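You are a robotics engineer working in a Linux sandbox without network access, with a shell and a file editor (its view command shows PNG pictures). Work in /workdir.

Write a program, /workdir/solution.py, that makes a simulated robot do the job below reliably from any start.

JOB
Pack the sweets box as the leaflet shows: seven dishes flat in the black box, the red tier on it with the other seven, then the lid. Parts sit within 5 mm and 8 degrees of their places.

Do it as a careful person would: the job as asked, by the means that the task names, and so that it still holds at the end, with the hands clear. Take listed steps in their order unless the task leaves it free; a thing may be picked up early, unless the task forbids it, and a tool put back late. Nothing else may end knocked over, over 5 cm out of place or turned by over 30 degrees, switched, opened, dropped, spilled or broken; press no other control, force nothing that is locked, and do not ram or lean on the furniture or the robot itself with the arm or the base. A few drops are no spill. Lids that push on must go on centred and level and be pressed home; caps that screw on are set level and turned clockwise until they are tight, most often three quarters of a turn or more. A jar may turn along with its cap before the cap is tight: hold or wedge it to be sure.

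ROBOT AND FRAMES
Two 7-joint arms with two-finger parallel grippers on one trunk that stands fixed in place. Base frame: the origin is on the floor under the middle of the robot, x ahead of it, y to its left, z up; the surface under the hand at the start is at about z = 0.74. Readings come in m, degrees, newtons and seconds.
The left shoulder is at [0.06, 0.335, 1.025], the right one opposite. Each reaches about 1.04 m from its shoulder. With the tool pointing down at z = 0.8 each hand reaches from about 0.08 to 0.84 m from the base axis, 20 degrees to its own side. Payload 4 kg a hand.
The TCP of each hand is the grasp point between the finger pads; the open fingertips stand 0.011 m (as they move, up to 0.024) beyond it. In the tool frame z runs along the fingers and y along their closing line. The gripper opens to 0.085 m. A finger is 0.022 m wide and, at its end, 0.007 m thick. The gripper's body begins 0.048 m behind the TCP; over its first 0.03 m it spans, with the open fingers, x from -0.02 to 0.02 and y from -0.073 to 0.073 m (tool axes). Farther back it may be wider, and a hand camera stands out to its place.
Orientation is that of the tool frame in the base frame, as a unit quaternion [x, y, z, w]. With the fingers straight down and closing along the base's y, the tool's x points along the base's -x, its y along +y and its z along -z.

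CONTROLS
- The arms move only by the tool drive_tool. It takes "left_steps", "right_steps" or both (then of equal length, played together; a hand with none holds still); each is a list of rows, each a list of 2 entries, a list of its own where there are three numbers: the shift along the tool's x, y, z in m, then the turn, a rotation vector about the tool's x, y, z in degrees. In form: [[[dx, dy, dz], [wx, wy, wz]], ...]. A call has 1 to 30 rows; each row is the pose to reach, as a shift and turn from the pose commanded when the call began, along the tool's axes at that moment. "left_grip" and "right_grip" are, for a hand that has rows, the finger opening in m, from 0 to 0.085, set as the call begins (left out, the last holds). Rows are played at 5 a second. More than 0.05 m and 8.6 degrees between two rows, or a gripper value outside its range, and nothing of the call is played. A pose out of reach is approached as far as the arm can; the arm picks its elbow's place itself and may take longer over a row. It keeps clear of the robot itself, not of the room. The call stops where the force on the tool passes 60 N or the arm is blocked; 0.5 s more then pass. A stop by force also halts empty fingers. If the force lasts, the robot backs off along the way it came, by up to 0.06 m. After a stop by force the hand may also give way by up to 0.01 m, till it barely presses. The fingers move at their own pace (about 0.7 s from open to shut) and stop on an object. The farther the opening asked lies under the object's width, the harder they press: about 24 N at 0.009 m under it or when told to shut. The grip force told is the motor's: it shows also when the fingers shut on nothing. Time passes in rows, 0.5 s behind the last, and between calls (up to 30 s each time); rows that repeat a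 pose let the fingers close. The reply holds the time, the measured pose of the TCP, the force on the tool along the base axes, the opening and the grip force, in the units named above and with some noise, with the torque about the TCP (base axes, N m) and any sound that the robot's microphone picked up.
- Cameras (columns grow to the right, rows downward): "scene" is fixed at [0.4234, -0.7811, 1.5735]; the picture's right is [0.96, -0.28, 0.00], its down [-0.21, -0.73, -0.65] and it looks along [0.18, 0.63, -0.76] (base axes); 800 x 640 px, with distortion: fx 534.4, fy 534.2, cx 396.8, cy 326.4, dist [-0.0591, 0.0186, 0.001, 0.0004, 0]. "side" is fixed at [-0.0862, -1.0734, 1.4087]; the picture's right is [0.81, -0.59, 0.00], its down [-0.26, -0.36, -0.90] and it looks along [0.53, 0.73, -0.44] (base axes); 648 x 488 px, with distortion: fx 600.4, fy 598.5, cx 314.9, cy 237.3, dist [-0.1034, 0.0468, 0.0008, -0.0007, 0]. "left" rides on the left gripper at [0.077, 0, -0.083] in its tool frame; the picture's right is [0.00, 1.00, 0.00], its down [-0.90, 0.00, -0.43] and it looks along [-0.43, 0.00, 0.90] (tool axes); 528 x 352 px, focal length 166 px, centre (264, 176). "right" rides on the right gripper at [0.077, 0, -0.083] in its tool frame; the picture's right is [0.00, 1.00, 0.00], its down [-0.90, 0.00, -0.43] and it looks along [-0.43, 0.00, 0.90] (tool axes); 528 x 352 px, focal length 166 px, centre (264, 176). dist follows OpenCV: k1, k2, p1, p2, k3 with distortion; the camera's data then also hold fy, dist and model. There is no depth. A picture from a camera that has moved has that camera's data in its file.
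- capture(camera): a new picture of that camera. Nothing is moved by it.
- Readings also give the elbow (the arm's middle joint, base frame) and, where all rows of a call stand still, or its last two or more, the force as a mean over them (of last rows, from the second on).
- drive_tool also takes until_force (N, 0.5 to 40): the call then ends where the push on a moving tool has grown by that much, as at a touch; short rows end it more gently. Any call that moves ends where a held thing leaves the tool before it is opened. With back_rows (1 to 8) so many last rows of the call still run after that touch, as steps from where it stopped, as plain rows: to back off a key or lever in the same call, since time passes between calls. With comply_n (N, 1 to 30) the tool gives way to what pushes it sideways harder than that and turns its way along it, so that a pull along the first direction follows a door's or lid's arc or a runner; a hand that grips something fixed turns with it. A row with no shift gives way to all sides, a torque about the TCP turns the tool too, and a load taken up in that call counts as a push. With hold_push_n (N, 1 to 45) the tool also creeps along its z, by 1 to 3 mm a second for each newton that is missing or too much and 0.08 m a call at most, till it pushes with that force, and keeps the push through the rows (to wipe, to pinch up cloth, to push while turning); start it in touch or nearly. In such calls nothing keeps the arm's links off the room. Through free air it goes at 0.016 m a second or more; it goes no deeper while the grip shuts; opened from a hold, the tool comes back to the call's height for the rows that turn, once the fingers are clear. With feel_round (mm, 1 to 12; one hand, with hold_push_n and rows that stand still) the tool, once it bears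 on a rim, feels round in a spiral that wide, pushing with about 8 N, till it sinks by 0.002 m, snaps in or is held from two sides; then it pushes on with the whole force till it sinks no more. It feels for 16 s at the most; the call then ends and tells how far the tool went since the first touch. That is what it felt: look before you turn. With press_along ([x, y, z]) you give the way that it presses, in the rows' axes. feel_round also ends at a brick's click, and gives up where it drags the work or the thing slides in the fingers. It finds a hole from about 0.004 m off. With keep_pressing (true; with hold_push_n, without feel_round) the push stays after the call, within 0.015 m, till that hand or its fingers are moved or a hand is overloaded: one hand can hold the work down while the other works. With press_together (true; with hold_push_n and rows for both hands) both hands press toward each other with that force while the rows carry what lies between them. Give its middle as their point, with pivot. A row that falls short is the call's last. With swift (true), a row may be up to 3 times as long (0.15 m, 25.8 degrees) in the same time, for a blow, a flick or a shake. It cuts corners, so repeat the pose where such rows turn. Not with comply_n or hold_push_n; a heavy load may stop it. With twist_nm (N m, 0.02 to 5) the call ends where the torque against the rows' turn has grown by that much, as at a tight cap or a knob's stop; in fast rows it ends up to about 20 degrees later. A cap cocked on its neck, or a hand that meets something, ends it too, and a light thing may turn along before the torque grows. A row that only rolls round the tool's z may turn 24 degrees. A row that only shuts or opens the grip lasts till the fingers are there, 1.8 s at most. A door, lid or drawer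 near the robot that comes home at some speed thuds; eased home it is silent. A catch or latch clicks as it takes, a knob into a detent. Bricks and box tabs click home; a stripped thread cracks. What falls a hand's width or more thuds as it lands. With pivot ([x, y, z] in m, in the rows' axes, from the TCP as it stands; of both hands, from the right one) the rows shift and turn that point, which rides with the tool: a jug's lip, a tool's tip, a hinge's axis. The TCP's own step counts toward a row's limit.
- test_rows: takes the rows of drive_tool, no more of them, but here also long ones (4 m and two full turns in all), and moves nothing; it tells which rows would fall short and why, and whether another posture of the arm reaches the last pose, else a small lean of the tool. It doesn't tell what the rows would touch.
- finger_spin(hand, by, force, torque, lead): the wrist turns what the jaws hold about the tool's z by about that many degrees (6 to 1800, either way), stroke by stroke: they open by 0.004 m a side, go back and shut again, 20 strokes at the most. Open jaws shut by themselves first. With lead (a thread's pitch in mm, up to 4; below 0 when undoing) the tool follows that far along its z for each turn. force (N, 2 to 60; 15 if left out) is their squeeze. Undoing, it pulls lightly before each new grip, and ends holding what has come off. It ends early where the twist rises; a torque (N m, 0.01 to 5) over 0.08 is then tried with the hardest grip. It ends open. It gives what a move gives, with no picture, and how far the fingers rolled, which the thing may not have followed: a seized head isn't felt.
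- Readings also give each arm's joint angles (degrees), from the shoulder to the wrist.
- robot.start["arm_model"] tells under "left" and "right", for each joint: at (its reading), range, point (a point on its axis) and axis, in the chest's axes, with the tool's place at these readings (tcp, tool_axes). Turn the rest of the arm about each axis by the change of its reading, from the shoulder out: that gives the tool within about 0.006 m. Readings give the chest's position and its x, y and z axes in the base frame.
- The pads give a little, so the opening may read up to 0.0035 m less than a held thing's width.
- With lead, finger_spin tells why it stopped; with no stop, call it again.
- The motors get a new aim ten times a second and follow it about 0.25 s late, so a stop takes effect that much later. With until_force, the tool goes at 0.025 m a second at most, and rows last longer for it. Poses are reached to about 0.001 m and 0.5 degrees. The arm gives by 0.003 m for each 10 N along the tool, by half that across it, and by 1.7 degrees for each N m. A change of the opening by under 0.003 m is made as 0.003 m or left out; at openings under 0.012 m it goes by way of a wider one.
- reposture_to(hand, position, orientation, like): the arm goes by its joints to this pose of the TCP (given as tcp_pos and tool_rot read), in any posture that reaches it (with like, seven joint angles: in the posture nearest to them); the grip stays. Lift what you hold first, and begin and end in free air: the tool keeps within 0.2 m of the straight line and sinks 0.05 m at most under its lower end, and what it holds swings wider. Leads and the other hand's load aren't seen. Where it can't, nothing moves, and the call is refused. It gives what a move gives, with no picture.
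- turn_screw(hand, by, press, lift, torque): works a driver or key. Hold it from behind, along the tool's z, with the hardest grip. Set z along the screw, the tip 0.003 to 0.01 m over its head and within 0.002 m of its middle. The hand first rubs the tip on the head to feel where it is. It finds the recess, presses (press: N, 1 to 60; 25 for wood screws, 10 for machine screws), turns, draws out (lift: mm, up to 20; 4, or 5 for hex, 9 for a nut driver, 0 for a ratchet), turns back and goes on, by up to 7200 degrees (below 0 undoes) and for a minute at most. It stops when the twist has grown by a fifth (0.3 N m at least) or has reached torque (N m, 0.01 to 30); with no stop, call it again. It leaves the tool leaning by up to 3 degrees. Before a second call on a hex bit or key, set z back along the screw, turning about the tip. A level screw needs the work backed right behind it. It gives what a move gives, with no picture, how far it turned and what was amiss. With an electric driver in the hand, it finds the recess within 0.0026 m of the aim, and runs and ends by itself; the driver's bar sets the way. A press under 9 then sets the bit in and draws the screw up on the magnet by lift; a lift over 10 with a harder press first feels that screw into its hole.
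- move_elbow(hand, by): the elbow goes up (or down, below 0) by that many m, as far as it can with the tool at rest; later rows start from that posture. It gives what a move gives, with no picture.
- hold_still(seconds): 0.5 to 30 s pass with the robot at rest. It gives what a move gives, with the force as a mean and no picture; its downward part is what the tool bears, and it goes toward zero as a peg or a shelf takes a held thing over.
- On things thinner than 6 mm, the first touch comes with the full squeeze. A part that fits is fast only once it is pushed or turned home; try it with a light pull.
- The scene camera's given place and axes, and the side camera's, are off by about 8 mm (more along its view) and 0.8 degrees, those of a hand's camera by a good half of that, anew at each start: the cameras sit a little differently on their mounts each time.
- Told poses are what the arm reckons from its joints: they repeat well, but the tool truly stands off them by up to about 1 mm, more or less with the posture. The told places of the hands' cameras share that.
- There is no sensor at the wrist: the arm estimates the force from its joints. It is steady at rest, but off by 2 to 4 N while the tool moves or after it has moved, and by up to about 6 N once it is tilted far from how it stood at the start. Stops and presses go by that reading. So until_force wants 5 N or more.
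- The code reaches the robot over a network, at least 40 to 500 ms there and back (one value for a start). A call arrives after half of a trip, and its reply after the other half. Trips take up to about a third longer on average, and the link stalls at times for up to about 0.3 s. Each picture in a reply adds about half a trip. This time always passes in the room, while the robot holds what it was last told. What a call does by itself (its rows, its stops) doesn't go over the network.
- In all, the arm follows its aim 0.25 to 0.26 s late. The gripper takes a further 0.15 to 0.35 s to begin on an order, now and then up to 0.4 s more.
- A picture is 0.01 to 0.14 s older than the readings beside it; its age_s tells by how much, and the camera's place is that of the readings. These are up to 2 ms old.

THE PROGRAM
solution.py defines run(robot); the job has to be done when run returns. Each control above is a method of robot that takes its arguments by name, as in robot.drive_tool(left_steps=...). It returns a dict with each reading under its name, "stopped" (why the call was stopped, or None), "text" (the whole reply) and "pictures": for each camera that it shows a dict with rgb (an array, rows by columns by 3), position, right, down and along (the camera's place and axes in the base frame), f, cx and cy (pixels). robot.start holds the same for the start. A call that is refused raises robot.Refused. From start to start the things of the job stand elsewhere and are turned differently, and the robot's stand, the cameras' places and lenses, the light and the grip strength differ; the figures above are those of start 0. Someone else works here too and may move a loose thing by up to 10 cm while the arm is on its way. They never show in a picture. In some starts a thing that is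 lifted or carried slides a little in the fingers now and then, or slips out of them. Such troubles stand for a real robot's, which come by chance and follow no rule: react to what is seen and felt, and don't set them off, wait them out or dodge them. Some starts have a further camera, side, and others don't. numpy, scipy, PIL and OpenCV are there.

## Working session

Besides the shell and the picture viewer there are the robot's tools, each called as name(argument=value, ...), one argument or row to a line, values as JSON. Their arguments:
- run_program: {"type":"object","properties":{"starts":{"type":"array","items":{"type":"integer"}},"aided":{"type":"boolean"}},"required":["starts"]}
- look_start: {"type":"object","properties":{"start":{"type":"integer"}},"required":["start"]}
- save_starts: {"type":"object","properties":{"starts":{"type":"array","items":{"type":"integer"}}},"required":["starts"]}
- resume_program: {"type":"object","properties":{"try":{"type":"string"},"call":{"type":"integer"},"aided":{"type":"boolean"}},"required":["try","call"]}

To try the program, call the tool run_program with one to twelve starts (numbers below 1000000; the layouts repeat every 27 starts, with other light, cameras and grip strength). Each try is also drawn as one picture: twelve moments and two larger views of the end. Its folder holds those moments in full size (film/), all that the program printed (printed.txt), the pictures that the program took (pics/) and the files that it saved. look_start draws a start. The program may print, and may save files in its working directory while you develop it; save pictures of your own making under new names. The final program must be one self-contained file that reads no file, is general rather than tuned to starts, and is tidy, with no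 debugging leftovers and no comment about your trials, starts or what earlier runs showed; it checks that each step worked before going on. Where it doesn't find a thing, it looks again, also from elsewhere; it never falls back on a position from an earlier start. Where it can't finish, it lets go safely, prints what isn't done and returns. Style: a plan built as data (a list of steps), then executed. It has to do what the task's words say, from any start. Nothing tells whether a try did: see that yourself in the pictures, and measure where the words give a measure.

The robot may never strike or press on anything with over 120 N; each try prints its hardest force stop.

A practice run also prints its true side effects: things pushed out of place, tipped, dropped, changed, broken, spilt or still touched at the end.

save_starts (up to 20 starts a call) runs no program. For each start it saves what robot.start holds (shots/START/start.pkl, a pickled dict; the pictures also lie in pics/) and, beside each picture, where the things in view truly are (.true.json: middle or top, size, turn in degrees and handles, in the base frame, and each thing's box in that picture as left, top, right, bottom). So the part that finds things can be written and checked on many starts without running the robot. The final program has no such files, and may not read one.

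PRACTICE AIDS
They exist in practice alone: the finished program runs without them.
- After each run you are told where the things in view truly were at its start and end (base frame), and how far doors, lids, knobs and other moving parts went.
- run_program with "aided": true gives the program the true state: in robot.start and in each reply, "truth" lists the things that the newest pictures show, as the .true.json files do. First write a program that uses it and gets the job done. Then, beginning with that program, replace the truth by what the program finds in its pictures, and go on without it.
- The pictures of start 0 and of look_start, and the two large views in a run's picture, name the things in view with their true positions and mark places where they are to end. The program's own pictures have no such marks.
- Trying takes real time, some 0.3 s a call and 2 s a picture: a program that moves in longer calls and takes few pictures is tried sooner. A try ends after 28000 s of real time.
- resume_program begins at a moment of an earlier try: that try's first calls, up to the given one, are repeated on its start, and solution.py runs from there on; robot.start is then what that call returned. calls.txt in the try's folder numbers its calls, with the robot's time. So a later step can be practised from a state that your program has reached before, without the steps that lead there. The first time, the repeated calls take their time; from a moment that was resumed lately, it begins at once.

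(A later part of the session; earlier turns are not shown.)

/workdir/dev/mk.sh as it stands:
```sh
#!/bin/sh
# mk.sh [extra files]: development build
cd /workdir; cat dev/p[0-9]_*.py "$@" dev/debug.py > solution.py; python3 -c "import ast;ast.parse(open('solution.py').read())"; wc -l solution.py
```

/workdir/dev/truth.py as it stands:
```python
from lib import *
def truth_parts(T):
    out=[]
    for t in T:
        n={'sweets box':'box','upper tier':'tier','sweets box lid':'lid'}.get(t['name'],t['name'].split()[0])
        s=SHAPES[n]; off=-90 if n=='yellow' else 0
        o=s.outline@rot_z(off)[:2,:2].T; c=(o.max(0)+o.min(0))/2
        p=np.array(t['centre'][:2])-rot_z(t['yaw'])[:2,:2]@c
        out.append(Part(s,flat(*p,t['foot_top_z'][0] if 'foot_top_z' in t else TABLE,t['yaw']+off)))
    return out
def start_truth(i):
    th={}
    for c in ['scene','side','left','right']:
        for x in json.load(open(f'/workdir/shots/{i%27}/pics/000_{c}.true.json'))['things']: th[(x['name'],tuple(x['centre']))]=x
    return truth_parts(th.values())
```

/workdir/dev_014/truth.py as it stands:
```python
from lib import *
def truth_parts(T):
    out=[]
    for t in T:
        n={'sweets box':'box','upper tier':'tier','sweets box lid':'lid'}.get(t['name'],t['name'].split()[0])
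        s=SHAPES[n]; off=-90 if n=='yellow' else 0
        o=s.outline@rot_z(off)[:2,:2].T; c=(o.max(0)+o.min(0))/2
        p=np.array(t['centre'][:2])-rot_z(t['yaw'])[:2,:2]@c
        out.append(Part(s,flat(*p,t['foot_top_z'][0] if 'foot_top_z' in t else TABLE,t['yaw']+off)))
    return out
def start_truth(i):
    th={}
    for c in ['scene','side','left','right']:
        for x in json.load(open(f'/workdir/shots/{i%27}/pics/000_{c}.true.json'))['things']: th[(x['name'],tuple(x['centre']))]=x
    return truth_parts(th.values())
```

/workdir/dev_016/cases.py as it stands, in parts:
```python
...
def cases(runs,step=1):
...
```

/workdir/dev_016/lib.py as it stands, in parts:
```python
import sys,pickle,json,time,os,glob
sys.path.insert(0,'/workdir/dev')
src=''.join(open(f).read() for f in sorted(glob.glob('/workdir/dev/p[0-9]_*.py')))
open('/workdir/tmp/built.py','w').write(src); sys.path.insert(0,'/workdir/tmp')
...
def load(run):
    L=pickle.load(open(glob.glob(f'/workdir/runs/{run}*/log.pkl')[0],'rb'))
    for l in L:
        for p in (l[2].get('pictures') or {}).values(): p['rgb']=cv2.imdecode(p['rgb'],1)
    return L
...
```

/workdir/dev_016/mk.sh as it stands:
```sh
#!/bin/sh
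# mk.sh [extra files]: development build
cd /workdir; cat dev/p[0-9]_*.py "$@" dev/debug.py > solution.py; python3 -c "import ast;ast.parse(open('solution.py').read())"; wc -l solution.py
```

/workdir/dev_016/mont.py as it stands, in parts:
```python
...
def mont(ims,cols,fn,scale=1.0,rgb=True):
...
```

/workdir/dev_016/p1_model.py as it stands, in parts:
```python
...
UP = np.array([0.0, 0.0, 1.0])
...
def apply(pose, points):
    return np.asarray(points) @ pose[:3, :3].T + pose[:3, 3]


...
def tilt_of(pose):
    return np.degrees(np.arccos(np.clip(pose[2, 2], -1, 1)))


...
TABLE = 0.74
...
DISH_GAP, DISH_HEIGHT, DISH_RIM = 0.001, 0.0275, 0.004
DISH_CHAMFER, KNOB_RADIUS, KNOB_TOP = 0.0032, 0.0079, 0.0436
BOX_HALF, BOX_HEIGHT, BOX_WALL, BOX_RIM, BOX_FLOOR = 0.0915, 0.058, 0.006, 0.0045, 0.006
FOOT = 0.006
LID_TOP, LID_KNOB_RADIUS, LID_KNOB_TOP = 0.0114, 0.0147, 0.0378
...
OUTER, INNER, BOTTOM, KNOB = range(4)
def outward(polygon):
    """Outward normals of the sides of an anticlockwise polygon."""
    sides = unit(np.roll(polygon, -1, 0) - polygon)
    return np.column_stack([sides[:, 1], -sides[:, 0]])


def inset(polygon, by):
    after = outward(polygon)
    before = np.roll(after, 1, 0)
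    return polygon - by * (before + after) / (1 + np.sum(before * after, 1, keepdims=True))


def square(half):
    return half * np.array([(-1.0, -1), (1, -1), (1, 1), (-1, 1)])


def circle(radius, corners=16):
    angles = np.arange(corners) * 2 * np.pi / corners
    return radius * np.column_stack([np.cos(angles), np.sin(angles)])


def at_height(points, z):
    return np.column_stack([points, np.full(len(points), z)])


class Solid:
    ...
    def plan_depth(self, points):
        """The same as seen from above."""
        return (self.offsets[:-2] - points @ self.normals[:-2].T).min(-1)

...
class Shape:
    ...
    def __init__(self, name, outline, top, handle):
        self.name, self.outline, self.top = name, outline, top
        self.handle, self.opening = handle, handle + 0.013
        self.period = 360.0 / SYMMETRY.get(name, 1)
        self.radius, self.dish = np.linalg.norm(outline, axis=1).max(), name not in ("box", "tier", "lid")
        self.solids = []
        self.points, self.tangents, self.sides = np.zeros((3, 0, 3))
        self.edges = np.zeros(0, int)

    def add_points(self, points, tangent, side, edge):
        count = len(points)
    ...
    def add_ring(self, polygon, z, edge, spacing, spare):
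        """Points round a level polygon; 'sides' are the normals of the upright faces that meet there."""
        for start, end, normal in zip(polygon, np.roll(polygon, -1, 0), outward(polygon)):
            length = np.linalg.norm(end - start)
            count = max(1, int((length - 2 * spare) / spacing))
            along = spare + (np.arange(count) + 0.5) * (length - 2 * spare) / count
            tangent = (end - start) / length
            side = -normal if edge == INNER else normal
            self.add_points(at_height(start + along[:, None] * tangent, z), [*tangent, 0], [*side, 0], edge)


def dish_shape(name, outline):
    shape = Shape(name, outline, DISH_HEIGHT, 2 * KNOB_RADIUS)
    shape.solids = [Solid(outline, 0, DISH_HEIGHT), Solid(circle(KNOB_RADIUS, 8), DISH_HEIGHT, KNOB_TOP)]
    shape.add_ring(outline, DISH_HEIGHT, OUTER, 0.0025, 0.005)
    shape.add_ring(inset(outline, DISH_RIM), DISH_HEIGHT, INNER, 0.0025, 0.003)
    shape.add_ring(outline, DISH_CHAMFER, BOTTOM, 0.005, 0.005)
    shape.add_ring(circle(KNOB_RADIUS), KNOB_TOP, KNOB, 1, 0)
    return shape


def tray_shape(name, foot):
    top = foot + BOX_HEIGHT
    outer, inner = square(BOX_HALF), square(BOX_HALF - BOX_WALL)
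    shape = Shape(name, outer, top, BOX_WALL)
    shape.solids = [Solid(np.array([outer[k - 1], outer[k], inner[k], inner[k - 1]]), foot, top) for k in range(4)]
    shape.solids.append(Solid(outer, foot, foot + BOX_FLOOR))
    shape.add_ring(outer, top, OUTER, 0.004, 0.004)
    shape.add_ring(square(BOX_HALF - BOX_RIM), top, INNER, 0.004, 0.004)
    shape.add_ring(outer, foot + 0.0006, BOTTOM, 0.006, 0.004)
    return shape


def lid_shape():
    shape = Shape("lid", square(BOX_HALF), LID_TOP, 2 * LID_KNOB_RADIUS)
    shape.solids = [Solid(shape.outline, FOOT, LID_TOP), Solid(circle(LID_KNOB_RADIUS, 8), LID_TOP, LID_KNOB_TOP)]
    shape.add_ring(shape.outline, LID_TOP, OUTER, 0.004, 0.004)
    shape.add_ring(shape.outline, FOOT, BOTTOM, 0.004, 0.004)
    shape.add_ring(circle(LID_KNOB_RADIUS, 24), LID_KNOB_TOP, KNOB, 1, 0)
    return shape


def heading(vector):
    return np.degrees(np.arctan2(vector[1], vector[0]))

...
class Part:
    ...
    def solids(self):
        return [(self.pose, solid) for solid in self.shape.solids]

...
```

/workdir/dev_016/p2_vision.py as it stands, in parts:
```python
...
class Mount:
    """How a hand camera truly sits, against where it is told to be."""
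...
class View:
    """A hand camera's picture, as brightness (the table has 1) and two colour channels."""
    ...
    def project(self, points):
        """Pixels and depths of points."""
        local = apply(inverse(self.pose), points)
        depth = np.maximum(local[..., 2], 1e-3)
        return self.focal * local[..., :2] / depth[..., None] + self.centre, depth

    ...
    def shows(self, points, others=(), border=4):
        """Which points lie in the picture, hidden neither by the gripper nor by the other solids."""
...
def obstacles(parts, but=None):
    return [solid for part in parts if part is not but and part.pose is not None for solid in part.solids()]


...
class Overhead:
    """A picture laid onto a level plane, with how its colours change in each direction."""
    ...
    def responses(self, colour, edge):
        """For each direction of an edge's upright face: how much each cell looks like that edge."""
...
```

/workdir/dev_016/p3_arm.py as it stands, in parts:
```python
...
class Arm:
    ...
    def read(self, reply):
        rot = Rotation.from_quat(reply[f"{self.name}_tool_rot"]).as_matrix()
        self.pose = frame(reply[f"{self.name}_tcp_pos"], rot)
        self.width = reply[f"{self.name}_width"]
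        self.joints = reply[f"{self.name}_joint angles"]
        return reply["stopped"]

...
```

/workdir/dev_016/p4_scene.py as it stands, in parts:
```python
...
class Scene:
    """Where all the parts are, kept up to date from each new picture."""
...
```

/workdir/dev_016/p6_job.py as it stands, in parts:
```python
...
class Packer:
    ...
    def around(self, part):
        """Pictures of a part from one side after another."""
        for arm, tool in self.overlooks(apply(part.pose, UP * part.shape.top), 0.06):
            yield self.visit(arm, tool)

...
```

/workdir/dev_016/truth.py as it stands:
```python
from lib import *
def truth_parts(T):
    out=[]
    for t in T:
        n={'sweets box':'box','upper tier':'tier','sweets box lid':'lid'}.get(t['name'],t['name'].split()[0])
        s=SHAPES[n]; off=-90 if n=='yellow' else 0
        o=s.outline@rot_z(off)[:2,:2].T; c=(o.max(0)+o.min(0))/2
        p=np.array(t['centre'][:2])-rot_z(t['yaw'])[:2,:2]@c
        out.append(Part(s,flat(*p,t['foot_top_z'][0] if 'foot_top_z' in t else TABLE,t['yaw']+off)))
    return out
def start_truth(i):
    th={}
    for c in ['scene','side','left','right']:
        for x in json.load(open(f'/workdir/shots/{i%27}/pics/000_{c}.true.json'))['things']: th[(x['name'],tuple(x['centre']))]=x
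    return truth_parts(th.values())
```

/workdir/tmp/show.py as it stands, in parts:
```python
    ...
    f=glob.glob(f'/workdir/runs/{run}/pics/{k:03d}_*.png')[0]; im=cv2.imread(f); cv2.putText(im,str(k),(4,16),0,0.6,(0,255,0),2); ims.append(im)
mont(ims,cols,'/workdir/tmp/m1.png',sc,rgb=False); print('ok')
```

```bash
cd /workdir && cat > dev/drops.py <<'E'
# cases of tumbled dishes
import sys; sys.path.insert(0,'/workdir/dev')
from truth import *
def build():
    out=[]
    for d in sorted(glob.glob('/workdir/runs/*/cases.pkl')):
        run=d.split('/')[-2]; L=load(run); C=pickle.load(open(d,'rb'))
        for c in C['cases']:
            c['run']=run; c['mounts']=C['mounts']; c['pics']=[L[k][2]['pictures'][t[0]] for k,t in zip(c['calls'],c['tools'])]; out.append(c)
    pickle.dump([{**c,'pics':[{**p,'rgb':cv2.imencode('.png',p['rgb'])[1]} for p in c['pics']]} for c in out],open('/workdir/tmp/drops.pkl','wb'))
_D=None
def drops():
    global _D
    if _D is None: _D=pickle.load(open('/workdir/tmp/drops.pkl','rb'))
    return _D
def case(i):
    c=drops()[i]; vs=[]
    for p,(h,tool,w) in zip(c['pics'],c['tools']):
        p={**p,'rgb':cv2.imdecode(p['rgb'],1)}; v=View(p,Mount(c['mounts'][h],True),tool,w); v.rgb=p['rgb']; vs.append(v)
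    sc=Scene()
    for p,(n,pose,t) in zip(sc.parts,c['parts']): p.pose=pose; p.tray=None if t is None else sc.parts[t]
    part=sc.parts[c['part']]; part.last=c['last']
    return c,vs,sc,part
def crop(im,c,R,Z):
    x,y=np.int32(np.clip(c,R,[528-R,352-R])); return im[(y-R)*Z:(y+R)*Z,(x-R)*Z:(x+R)*Z].copy()
if __name__=='__main__':
    build()
    for i,c in enumerate(drops()): print(i,c['run'][4:],c['parts'][c['part']][0],len(c['pics']),c['truth'] and c['truth']['tilt'],end=' | ')
E
python3 dev/drops.py; cat > tmp/d1.py <<'E'
import sys; sys.path.insert(0,'/workdir/dev')
from drops import *
ims=[]
for i,c in enumerate(drops()):
    if c['truth'] and c['truth']['tilt']<3: continue
    c,vs,sc,p=case(i); v=vs[-1] if len(vs)<3 else vs[-2]
    ctr=np.array(c['truth']['centre']) if c['truth'] else np.r_[c['last'][:2,3],0.76]
    im=crop(cv2.resize(v.rgb,None,fx=2,fy=2,interpolation=cv2.INTER_CUBIC),v.project(ctr)[0],64,2); cv2.putText(im,f'{i} {p.name} {c["truth"] and c["truth"]["tilt"]}',(4,16),0,0.55,(0,255,0),2); ims.append(im)
mont(ims,6,'/workdir/tmp/m1.png')
E
python3 tmp/d1.py
```

```text
0 start0 red 6 0 | 1 start0 green 6 28 | 2 start0 blue 6 0 | 3 start0 yellow 2 0 | 4 start0 white 6 180 | 5 start0 purple 4 0 | 6 start0 teal 6 0 | 7 start1 green 6 90 | 8 start1 blue 6 0 | 9 start1 yellow 2 90 | 10 start1 white 6 143 | 11 start1 purple 6 158 | 12 start1 teal 6 0 | 13 start1 pink 6 90 | 14 start1 orange 6 [] | 15 start5 red 6 90 | 16 start5 blue 6 0 | 17 start5 yellow 6 0 | 18 start5 white 4 51 | 19 start5 purple 6 141 | 20 start5 teal 6 0 | 21 start5 orange 6 [] | 22 start7 red 6 0 | 23 start7 green 6 90 | 24 start7 blue 6 0 | 25 start7 yellow 2 90 | 26 start7 white 2 0 | 27 start7 pink 6 90 | 28 start7 orange 5 [] | 29 start8 red 6 0 | 30 start8 green 6 0 | 31 start8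 blue 6 0 | 32 start8 yellow 2 90 | 33 start8 white 4 0 | 34 start8 purple 6 143 | 35 start8 teal 6 90 | 36 start8 pink 2 90 | 37 start8 orange 6 [] | 38 start9 red 6 0 | 39 start9 green 6 0 | 40 start9 blue 6 0 | 41 start9 yellow 6 0 | 42 start9 white 6 90 | 43 start9 purple 2 141 | 44 start9 teal 6 145 | 45 start9 orange 6 [] | 
```

View /workdir/tmp/m1.png

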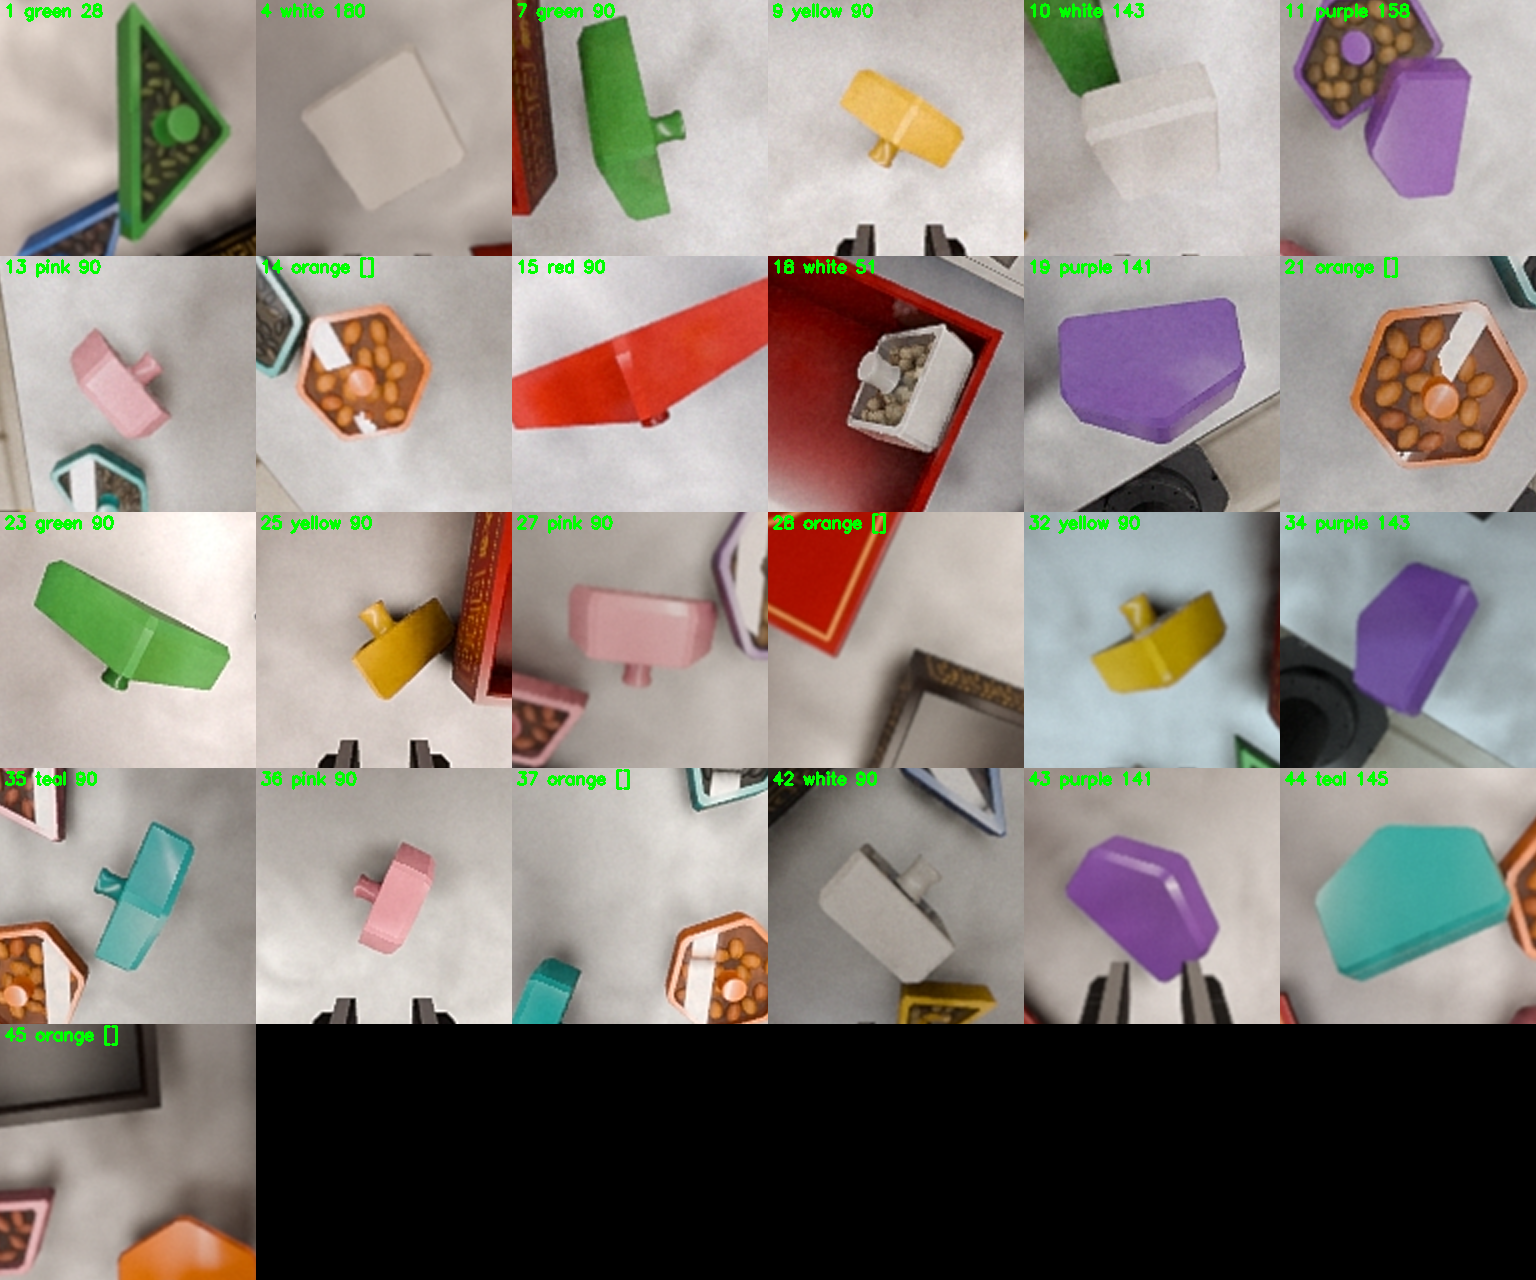

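```bash
cd /workdir && cat > tmp/d2.py <<'E'
import sys; sys.path.insert(0,'/workdir/dev')
from drops import *
ims=[]
for i,c in enumerate(drops()):
    if not c['truth'] or c['truth']['tilt']<80: continue
    c,vs,sc,p=case(i); ctr=np.array(c['truth']['centre']); ctr[2]=max(ctr[2],0.76); o=''
    for v in vs:
        u=np.int32(v.project(ctr)[0])
        if not v.shows(ctr[None])[0]: continue
        px=np.median(v.image[u[1]-4:u[1]+5,u[0]-4:u[0]+5].reshape(-1,3),0)
        o+=' (L%.2f h%3.0f s%.3f)'%(px[0],np.degrees(np.arctan2(px[2],px[1])),np.hypot(*px[1:])/px[0])
    print(i,p.name,o)
    if p.name=='white':
        for v in (vs[0],vs[-2]):
            g=cv2.GaussianBlur(v.image,(0,0),1.5); w=(g[...,1]*np.cos(.7)+g[...,2]*np.sin(.7))/(g[...,0]+.02)
            ims+=[v.rgb,cv2.applyColorMap(np.uint8(np.clip(128+w*1500,0,255)),cv2.COLORMAP_JET)[...,::-1]]
mont(ims,4,'/workdir/tmp/m1.png',0.8)
E
python3 tmp/d2.py
```

```text
4 white  (L1.12 h101 s0.003) (L1.27 h-174 s0.011) (L1.28 h-176 s0.011) (L1.16 h 80 s0.005) (L1.23 h137 s0.007) (L1.26 h123 s0.008)
7 green  (L0.61 h111 s0.428) (L0.66 h113 s0.390) (L0.70 h112 s0.369) (L0.69 h113 s0.336) (L0.58 h111 s0.539) (L0.64 h113 s0.475)
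9 yellow  (L0.93 h 43 s0.325) (L0.90 h 42 s0.378)
10 white  (L1.08 h 52 s0.011) (L1.13 h-154 s0.011) (L1.12 h137 s0.002) (L1.09 h 42 s0.008) (L1.19 h-170 s0.010)
11 purple  (L1.01 h-93 s0.089) (L0.82 h-87 s0.319) (L0.73 h-84 s0.323) (L0.72 h-85 s0.320) (L0.91 h-88 s0.250) (L0.99 h-92 s0.211)
13 pink  (L0.58 h -5 s0.241) (L0.66 h -8 s0.152) (L0.70 h -9 s0.161) (L1.06 h-20 s0.081) (L1.17 h-16 s0.104) (L1.10 h-14 s0.116)
15 red  (L0.61 h  6 s0.860) (L0.63 h  5 s0.850) (L0.33 h  6 s1.413) (L0.55 h  6 s0.916) (L0.49 h  7 s1.175) (L0.42 h  7 s1.289)
19 purple  (L0.80 h-96 s0.311) (L0.84 h-94 s0.229) (L0.80 h-95 s0.321) (L0.70 h-94 s0.368) (L0.74 h-93 s0.336) (L0.77 h-94 s0.339)
23 green  (L0.61 h111 s0.424) (L0.57 h113 s0.452) (L0.61 h113 s0.429) (L0.56 h111 s0.431) (L0.57 h113 s0.491) (L0.66 h116 s0.240)
25 yellow  (L0.69 h 47 s0.905)
27 pink  (L0.86 h -9 s0.185) (L0.77 h -9 s0.222) (L1.02 h -8 s0.141) (L1.12 h-13 s0.123) (L1.14 h-16 s0.120)
32 yellow  (L0.67 h 48 s0.931)
34 purple  (L0.52 h-89 s0.430) (L0.63 h-90 s0.401) (L0.69 h-88 s0.389) (L0.60 h-89 s0.415) (L0.66 h-91 s0.359) (L0.70 h-91 s0.415)
35 teal  (L1.01 h-178 s0.267) (L0.96 h-179 s0.283) (L0.79 h-180 s0.378) (L0.88 h-180 s0.445) (L0.98 h180 s0.213)
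36 pink  (L0.61 h -5 s0.235) (L0.94 h-12 s0.192)
42 white  (L1.21 h-112 s0.005) (L1.24 h-142 s0.021) (L1.25 h-160 s0.008) (L1.15 h-31 s0.007) (L1.13 h-132 s0.012) (L1.15 h-169 s0.002)
43 purple  (L0.66 h-89 s0.369) (L0.64 h-87 s0.387)
44 teal  (L0.72 h179 s0.566) (L0.87 h-179 s0.498) (L0.85 h179 s0.559) (L0.76 h179 s0.494) (L0.83 h179 s0.536) (L0.71 h179 s0.674)
```

View /workdir/tmp/m1.png

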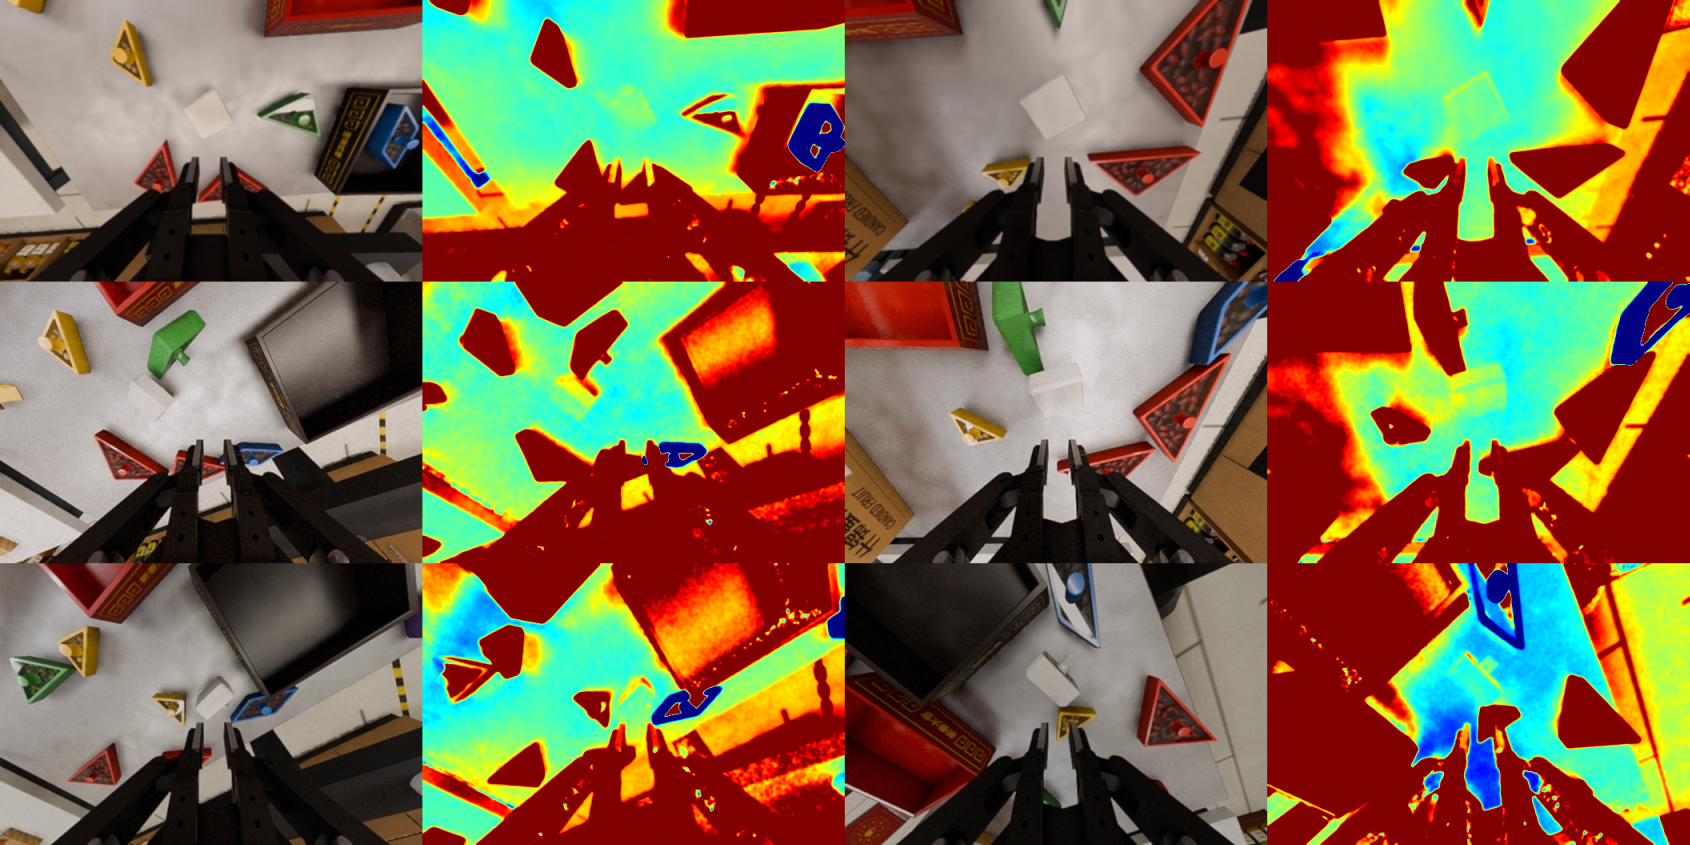

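```bash
cd /workdir && python3 - <<'E'
import re
p='dev/p1_model.py'; s=open(p).read()
s=s.replace('''        self.edges = np.zeros(0, int)

    def add_points''','''        self.edges, self.wires = np.zeros(0, int), np.zeros((0, 4, 3), np.float32)

    def add_points''')
s=s.replace('''[*tangent, 0], [*side, 0], edge)

''','''[*tangent, 0], [*side, 0], edge)

    def add_wires(self, polygon, high, low=None):
        """The edges of a prism, or of an opening in its top: both ends and the normals of the faces left and right."""
        sides, top = at_height(outward(polygon), 0), at_height(polygon, high)
        for k, side in enumerate(np.roll(sides, 1, 0)):
            start, end = top[k - 1], top[k]
            if low is None:
                wires = [(end, start, UP, 0 * UP)]
            else:
                down = (low - high) * UP
                wires = [(start, end, UP, side), (end + down, end, side, sides[k]), (start + down, end + down, side, -UP)]
                wires = wires[:2] if low >= self.top else wires
            self.wires = np.vstack([self.wires, np.float32(wires)])

''',1)
s=s.replace('''    shape.add_ring(circle(KNOB_RADIUS), KNOB_TOP, KNOB, 1, 0)
''','''    shape.add_ring(circle(KNOB_RADIUS), KNOB_TOP, KNOB, 1, 0)
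    shape.add_wires(inset(outline, 0.0005), DISH_HEIGHT, 0.001)
    shape.add_wires(inset(outline, DISH_RIM), DISH_HEIGHT)
    shape.add_wires(circle(KNOB_RADIUS, 6), KNOB_TOP, DISH_HEIGHT)
''')
s=s.replace('''    shape.add_ring(outer, foot + 0.0006, BOTTOM, 0.006, 0.004)
''','''    shape.add_ring(outer, foot + 0.0006, BOTTOM, 0.006, 0.004)
    shape.add_wires(outer, top, foot)
    shape.add_wires(square(BOX_HALF - BOX_RIM), top)
''')
s=s.replace('''LID_KNOB_TOP, KNOB, 1, 0)
    return shape


def heading''','''LID_KNOB_TOP, KNOB, 1, 0)
    shape.add_wires(shape.outline, LID_TOP, FOOT)
    return shape


def heading''')
open(p,'w').write(s)
E
cat > dev/p2z_fallen.py <<'E'


# ---------------------------------------------------------------- seeing a part that lies anyhow

class Outlines:
    """How well the outline of a part would meet the edges in one picture, for any number of poses at once."""
    PAR = 0.22

    def __init__(self, view, shape, around):
        self.plane, self.shape = Overhead(view, around, 0.12, around[2]), shape
        self.eye, self.z = view.pose[:3, 3], around[2]
        self.responses, self.softened = self.plane.responses(shape.name, OUTER), {}

    def maps(self, blur):
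        """The edge maps with each edge spread over so many cells."""
        if blur not in self.softened:
            disc = cv2.getStructuringElement(cv2.MORPH_ELLIPSE, (2 * int(blur) + 1,) * 2)
            self.softened[blur] = np.array([cv2.GaussianBlur(cv2.dilate(response, disc), (0, 0), 0.3 + 0.5 * blur)
                                            for response in self.responses], np.float32)
        return self.softened[blur]

    def wires(self, poses):
        """The edges that show against their background: the pose's number and both ends, the part on their left."""
        wires, body = self.shape.wires, self.shape.solids[0]
        eyes = np.einsum("nji,nj->ni", poses[:, :3, :3], self.eye - poses[:, :3, 3]).astype(np.float32)
        left, right = (eyes @ wires[:, k].T > np.sum(wires[:, k] * wires[:, 0], 1) for k in (2, 3))
        which, wire = np.nonzero(left != right)
        ends, eyes = wires[wire, :2], eyes[which]
        ends[right[which, wire]] = ends[right[which, wire], ::-1]
        middles = (ends[:, 0] + ends[:, 1]) / 2
        behind = np.flatnonzero((middles[:, 2] > self.shape.top + 0.001) & (eyes[:, 2] < self.shape.top))
        rays = eyes[behind] - middles[behind]
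        crossings = middles[behind] + rays * (self.shape.top - middles[behind, 2:]) / rays[:, 2:]
        shown = np.delete(np.arange(len(which)), behind[body.plan_depth(crossings) > 0])
        placed = poses[:, :3].astype(np.float32)[which[shown]]
        return which[shown], ends[shown] @ placed[:, :, :3].transpose(0, 2, 1) + placed[:, None, :, 3]

    def rate(self, poses, blur):
        """For each pose, the length of its outline that meets edges and the whole length, in cells."""
        maps, (which, ends) = self.maps(blur), self.wires(poses)
        rays = ends - np.float32(self.eye)
        cells = (rays[..., :2] * (np.float32((self.z - self.eye[2]) / Overhead.CELL) / np.minimum(rays[..., 2:], -0.02))
                 + np.float32((self.eye[:2] - self.plane.corner) / Overhead.CELL + 0.5))
        along = cells[:, 1] - cells[:, 0]
        turns = np.rint(np.arctan2(-along[:, 0], along[:, 1]) * Overhead.TURNS / (2 * np.pi)).astype(int)
        lengths = np.hypot(*along.T) * rays[:, 0, 2] / (self.z - self.eye[2])
        shares = np.linspace(0.12, 0.88, 3 if blur > 1 else 8, dtype=np.float32)
        met = sum(maps[turns, *np.clip(cells[:, 0] + share * along, 0, maps.shape[1] - 1).astype(int).T] for share in shares)
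        return np.array([np.bincount(which, values, len(poses)) for values in (lengths * met / len(shares), lengths)])


def relief(solids, around, within, cell):
    """The heights of the table and of the solids on it, on a grid round a point."""
    heights = np.full((int(2 * within / cell),) * 2, TABLE, np.float32)
    for corners in sorted((apply(pose, solid.corners) for pose, solid in solids), key=lambda corners: corners[:, 2].max()):
        cells = np.rint((corners[:, 1::-1] - around[1::-1] + within) / cell).astype(np.int32)
        cv2.fillConvexPoly(heights, cv2.convexHull(cells), float(corners[:, 2].max()))
    return heights


def locate(views, shape, others, around, within):
    """The pose, however tilted, at which a part's outline fits the pictures best, and the share that meets edges.

    Poses are drawn all over the area, resting on what is there; the best of them are bred in ever finer steps.
    """
    rng, sights = np.random.default_rng(1), [Outlines(view, shape, around) for view in views]
    middle, reach, cell = UP * shape.top / 2, within + 0.16, 0.003
    heights = relief(others, around, reach, cell)
    skin = np.float32(np.vstack([solid.skin(0.03) for solid in shape.solids]) - middle)

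    def posed(centres, rots):
        poses = np.tile(np.eye(4), (len(rots), 1, 1))
        poses[:, :3, :3], poses[:, :3, 3] = rots, centres - rots @ middle
        return poses

    def merits(centres, rots, blur):
        met, length = sum(sight.rate(posed(centres, rots), blur) for sight in sights)
        return met - (Outlines.PAR + 0.04 * blur) * length

    def drawn(spots):
        tilts = rng.uniform(0, np.pi if shape.dish else 1.0, len(spots))
        rots = Rotation.from_euler("zxz", np.insert(rng.uniform(0, 2 * np.pi, (len(spots), 2)), 1, tilts, 1)).as_matrix()
        points = np.float32(rots) @ skin.T
        cells = (points[:, :2] + np.float32(spots - around[:2] + reach)[..., None]) / cell + 0.5
        ground = heights[*np.clip(cells, 0, len(heights) - 1).astype(int).transpose(1, 0, 2)]
        return np.column_stack([spots, np.sort(ground - points[:, 2])[:, -2]]), rots

    spots = around[:2] + rng.uniform(-within, within, (40000, 2))
    for blur, keep in ((6, 1200), (4, 400), (3, 400)):
        centres, rots = drawn(spots)
        best = np.argsort(-merits(centres, rots, blur))[:keep]
        spots = centres[rng.choice(best, 40000), :2] + rng.normal(0, 0.0015 * blur, (40000, 2))
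    centres, rots, brood = centres[best], rots[best], 30
    for size in np.geomspace(0.005, 0.0003, 24):
        steps = rng.normal(0, size, (len(rots), brood, 6)) * rng.uniform(0.2, 1.2, (len(rots), brood, 1))
        steps[:, 0] = 0
        centres = (centres[:, None] + steps[..., :3]).reshape(-1, 3)
        rots = Rotation.from_rotvec(steps[..., 3:].reshape(-1, 3) / (0.6 * shape.radius)).as_matrix() @ np.repeat(rots, brood, 0)
        table = merits(centres, rots, round(size / 0.002)).reshape(-1, brood)
        lines = np.argsort(-table.max(1))[:max(20, int(0.8 * len(table)))]
        best = lines * brood + table.argmax(1)[lines]
        centres, rots = centres[best], rots[best]
    poses = posed(centres[:1], rots[:1])
    met, length = sum(sight.rate(poses, 0) for sight in sights)[:, 0]
    return poses[0], met / length
E
sed -i 's/p\[0-9\]_\*/p[0-9]*_*/' dev/mk.sh dev/lib.py; cat dev/mk.sh; LC_ALL=C ls dev/p[0-9]*_*.py
cat > tmp/d3.py <<'E'
import sys; sys.path.insert(0,'/workdir/dev')
from drops import *
cv2.setNumThreads(1)
def wire(v,shape,pose,im,Z,col=(0,255,0)):
    o=Outlines.__new__(Outlines); o.shape=shape; o.eye=v.pose[:3,3]
    for e in o.wires(pose[None])[1]:
        a,b=(v.project(e)[0]+.5)*Z-.5; cv2.line(im,tuple(np.int32(a*16)),tuple(np.int32(b*16)),col,1,cv2.LINE_AA,4)
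def one(i):
    c,vs,sc,p=case(i); n=(len(vs)+1)//2; far=vs[:n] if len(vs)>3 else vs; t=time.time()
    pose,share=locate(far,p.shape,obstacles(sc.parts),np.r_[p.last[:2,3],TABLE+0.025],0.18); t=time.time()-t
    p2,s2=locate(vs,p.shape,obstacles(sc.parts),apply(pose,UP*0.014),0.03)
    T=c['truth']; txt='%d %s n%d tilt %s: %.0f (%.2f) -> %.0f (%.2f) z %.1f  off %s  %.0fs'%(i,p.name,len(vs),T and T['tilt'],tilt_of(pose),share,tilt_of(p2),s2,1000*(min(apply(p2,s.corners)[:,2].min() for s in p.shape.solids)-TABLE),T and '%.0f'%(1000*np.linalg.norm(apply(p2,UP*.02)[:2]-T['centre'][:2])),t)
    v=vs[-1] if len(vs)<3 else vs[-2]; im=cv2.resize(v.rgb,None,fx=2,fy=2,interpolation=cv2.INTER_CUBIC); wire(v,p.shape,p2,im,2,(0,0,255))
    im=crop(im,v.project(apply(p2,UP*.014))[0],64,2); cv2.putText(im,'%d %.0f %.2f'%(i,tilt_of(p2),s2),(4,16),0,0.55,(0,255,0),2)
    return txt,im
if __name__=='__main__':
    from multiprocessing import Pool
    ids=[int(a) for a in sys.argv[1:]] or [i for i,c in enumerate(drops()) if not c['truth'] or c['truth']['tilt']>3]
    with Pool(2) as P: R=P.map(one,ids,1)
    for t,_ in R: print(t)
    mont([im for _,im in R],6,'/workdir/tmp/m1.png')
E
OMP_NUM_THREADS=1 timeout 570 python3 tmp/d3.py
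```

```text
#!/bin/sh
# mk.sh [extra files]: development build
cd /workdir; cat dev/p[0-9]*_*.py "$@" dev/debug.py > solution.py; python3 -c "import ast;ast.parse(open('solution.py').read())"; wc -l solution.py
dev/p1_model.py
dev/p2_vision.py
dev/p2z_fallen.py
dev/p3_arm.py
dev/p4_scene.py
dev/p5_moves.py
dev/p6_job.py
1 green n6 tilt 28: 1 (0.54) -> 8 (0.50) z -4.5  off 191  2s
4 white n6 tilt 180: 152 (0.47) -> 150 (0.43) z -0.5  off 186  2s
7 green n6 tilt 90: 125 (0.50) -> 124 (0.41) z -17.9  off 202  2s
9 yellow n2 tilt 90: 22 (0.63) -> 28 (0.58) z -16.5  off 124  1s
10 white n6 tilt 143: 118 (0.30) -> 115 (0.25) z -29.2  off 23  2s
11 purple n6 tilt 158: 62 (0.55) -> 1 (0.43) z -0.4  off 199  2s
13 pink n6 tilt 90: 40 (0.36) -> 52 (0.36) z -7.1  off 190  2s
14 orange n6 tilt []: 2 (0.58) -> 2 (0.59) z -6.8  off []  2s
15 red n6 tilt 90: 128 (0.53) -> 131 (0.48) z -17.8  off 195  2s
18 white n4 tilt 51: 60 (0.31) -> 79 (0.28) z 6.5  off 191  1s
19 purple n6 tilt 141: 148 (0.65) -> 156 (0.59) z -9.6  off 195  2s
21 orange n6 tilt []: 2 (0.61) -> 2 (0.57) z -4.6  off []  2s
23 green n6 tilt 90: 128 (0.45) -> 45 (0.42) z -24.4  off 200  2s
25 yellow n2 tilt 90: 81 (0.47) -> 12 (0.38) z -10.1  off 140  1s
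27 pink n6 tilt 90: 45 (0.39) -> 167 (0.25) z 7.6  off 167  2s
28 orange n5 tilt []: 110 (0.49) -> 88 (0.29) z 10.9  off []  3s
32 yellow n2 tilt 90: 106 (0.33) -> 157 (0.27) z -1.2  off 23  1s
34 purple n6 tilt 143: 86 (0.24) -> 57 (0.32) z 33.5  off 216  2s
35 teal n6 tilt 90: 77 (0.53) -> 75 (0.55) z -7.3  off 191  2s
36 pink n2 tilt 90: 51 (0.41) -> 53 (0.41) z -28.1  off 183  1s
37 orange n6 tilt []: 3 (0.62) -> 4 (0.62) z -6.9  off []  3s
42 white n6 tilt 90: 81 (0.54) -> 80 (0.40) z -14.6  off 188  2s
43 purple n2 tilt 141: 20 (0.43) -> 20 (0.45) z -16.7  off 189  2s
44 teal n6 tilt 145: 55 (0.49) -> 3 (0.40) z 2.8  off 181  2s
45 orange n6 tilt []: 20 (0.50) -> 20 (0.44) z 4.4  off []  3s
```

```bash
cd /workdir && sed -i 's|/ Overhead.CELL + 0.5))|/ Overhead.CELL + Overhead.MARGIN + 0.5))|' dev/p2z_fallen.py && OMP_NUM_THREADS=1 timeout 570 python3 tmp/d3.py
```

```text
1 green n6 tilt 28: 27 (0.83) -> 26 (0.85) z -1.8  off 17  2s
4 white n6 tilt 180: 173 (0.70) -> 176 (0.69) z -7.0  off 2  2s
7 green n6 tilt 90: 87 (0.77) -> 86 (0.74) z -4.6  off 2  2s
9 yellow n2 tilt 90: 11 (0.65) -> 9 (0.65) z -0.2  off 183  1s
10 white n6 tilt 143: 144 (0.43) -> 142 (0.34) z -5.6  off 2  2s
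11 purple n6 tilt 158: 156 (0.82) -> 159 (0.79) z -2.2  off 2  2s
13 pink n6 tilt 90: 90 (0.52) -> 92 (0.56) z -2.2  off 2  2s
14 orange n6 tilt []: 4 (0.77) -> 4 (0.77) z -4.3  off []  2s
15 red n6 tilt 90: 90 (0.86) -> 90 (0.84) z -2.9  off 3  2s
18 white n4 tilt 51: 50 (0.55) -> 51 (0.62) z 11.7  off 1  1s
19 purple n6 tilt 141: 37 (0.55) -> 37 (0.54) z -7.4  off 10  2s
21 orange n6 tilt []: 1 (0.82) -> 1 (0.82) z -1.1  off []  2s
23 green n6 tilt 90: 87 (0.68) -> 90 (0.74) z -3.5  off 2  2s
25 yellow n2 tilt 90: 102 (0.40) -> 100 (0.41) z 7.6  off 139  1s
27 pink n6 tilt 90: 1 (0.45) -> 1 (0.65) z -0.6  off 88  2s
28 orange n5 tilt []: 32 (0.45) -> 74 (0.43) z -9.3  off []  2s
32 yellow n2 tilt 90: 90 (0.56) -> 90 (0.56) z -1.1  off 2  1s
34 purple n6 tilt 143: 37 (0.57) -> 37 (0.60) z -2.2  off 8  2s
35 teal n6 tilt 90: 91 (0.64) -> 91 (0.63) z -4.4  off 13  2s
36 pink n2 tilt 90: 89 (0.63) -> 89 (0.62) z -1.0  off 2  1s
37 orange n6 tilt []: 1 (0.84) -> 1 (0.82) z -0.1  off []  2s
42 white n6 tilt 90: 100 (0.56) -> 78 (0.50) z -6.6  off 5  2s
43 purple n2 tilt 141: 39 (0.66) -> 38 (0.64) z -5.2  off 9  2s
44 teal n6 tilt 145: 34 (0.66) -> 34 (0.66) z -2.6  off 7  2s
45 orange n6 tilt []: 25 (0.65) -> 23 (0.61) z 1.0  off []  2s
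```

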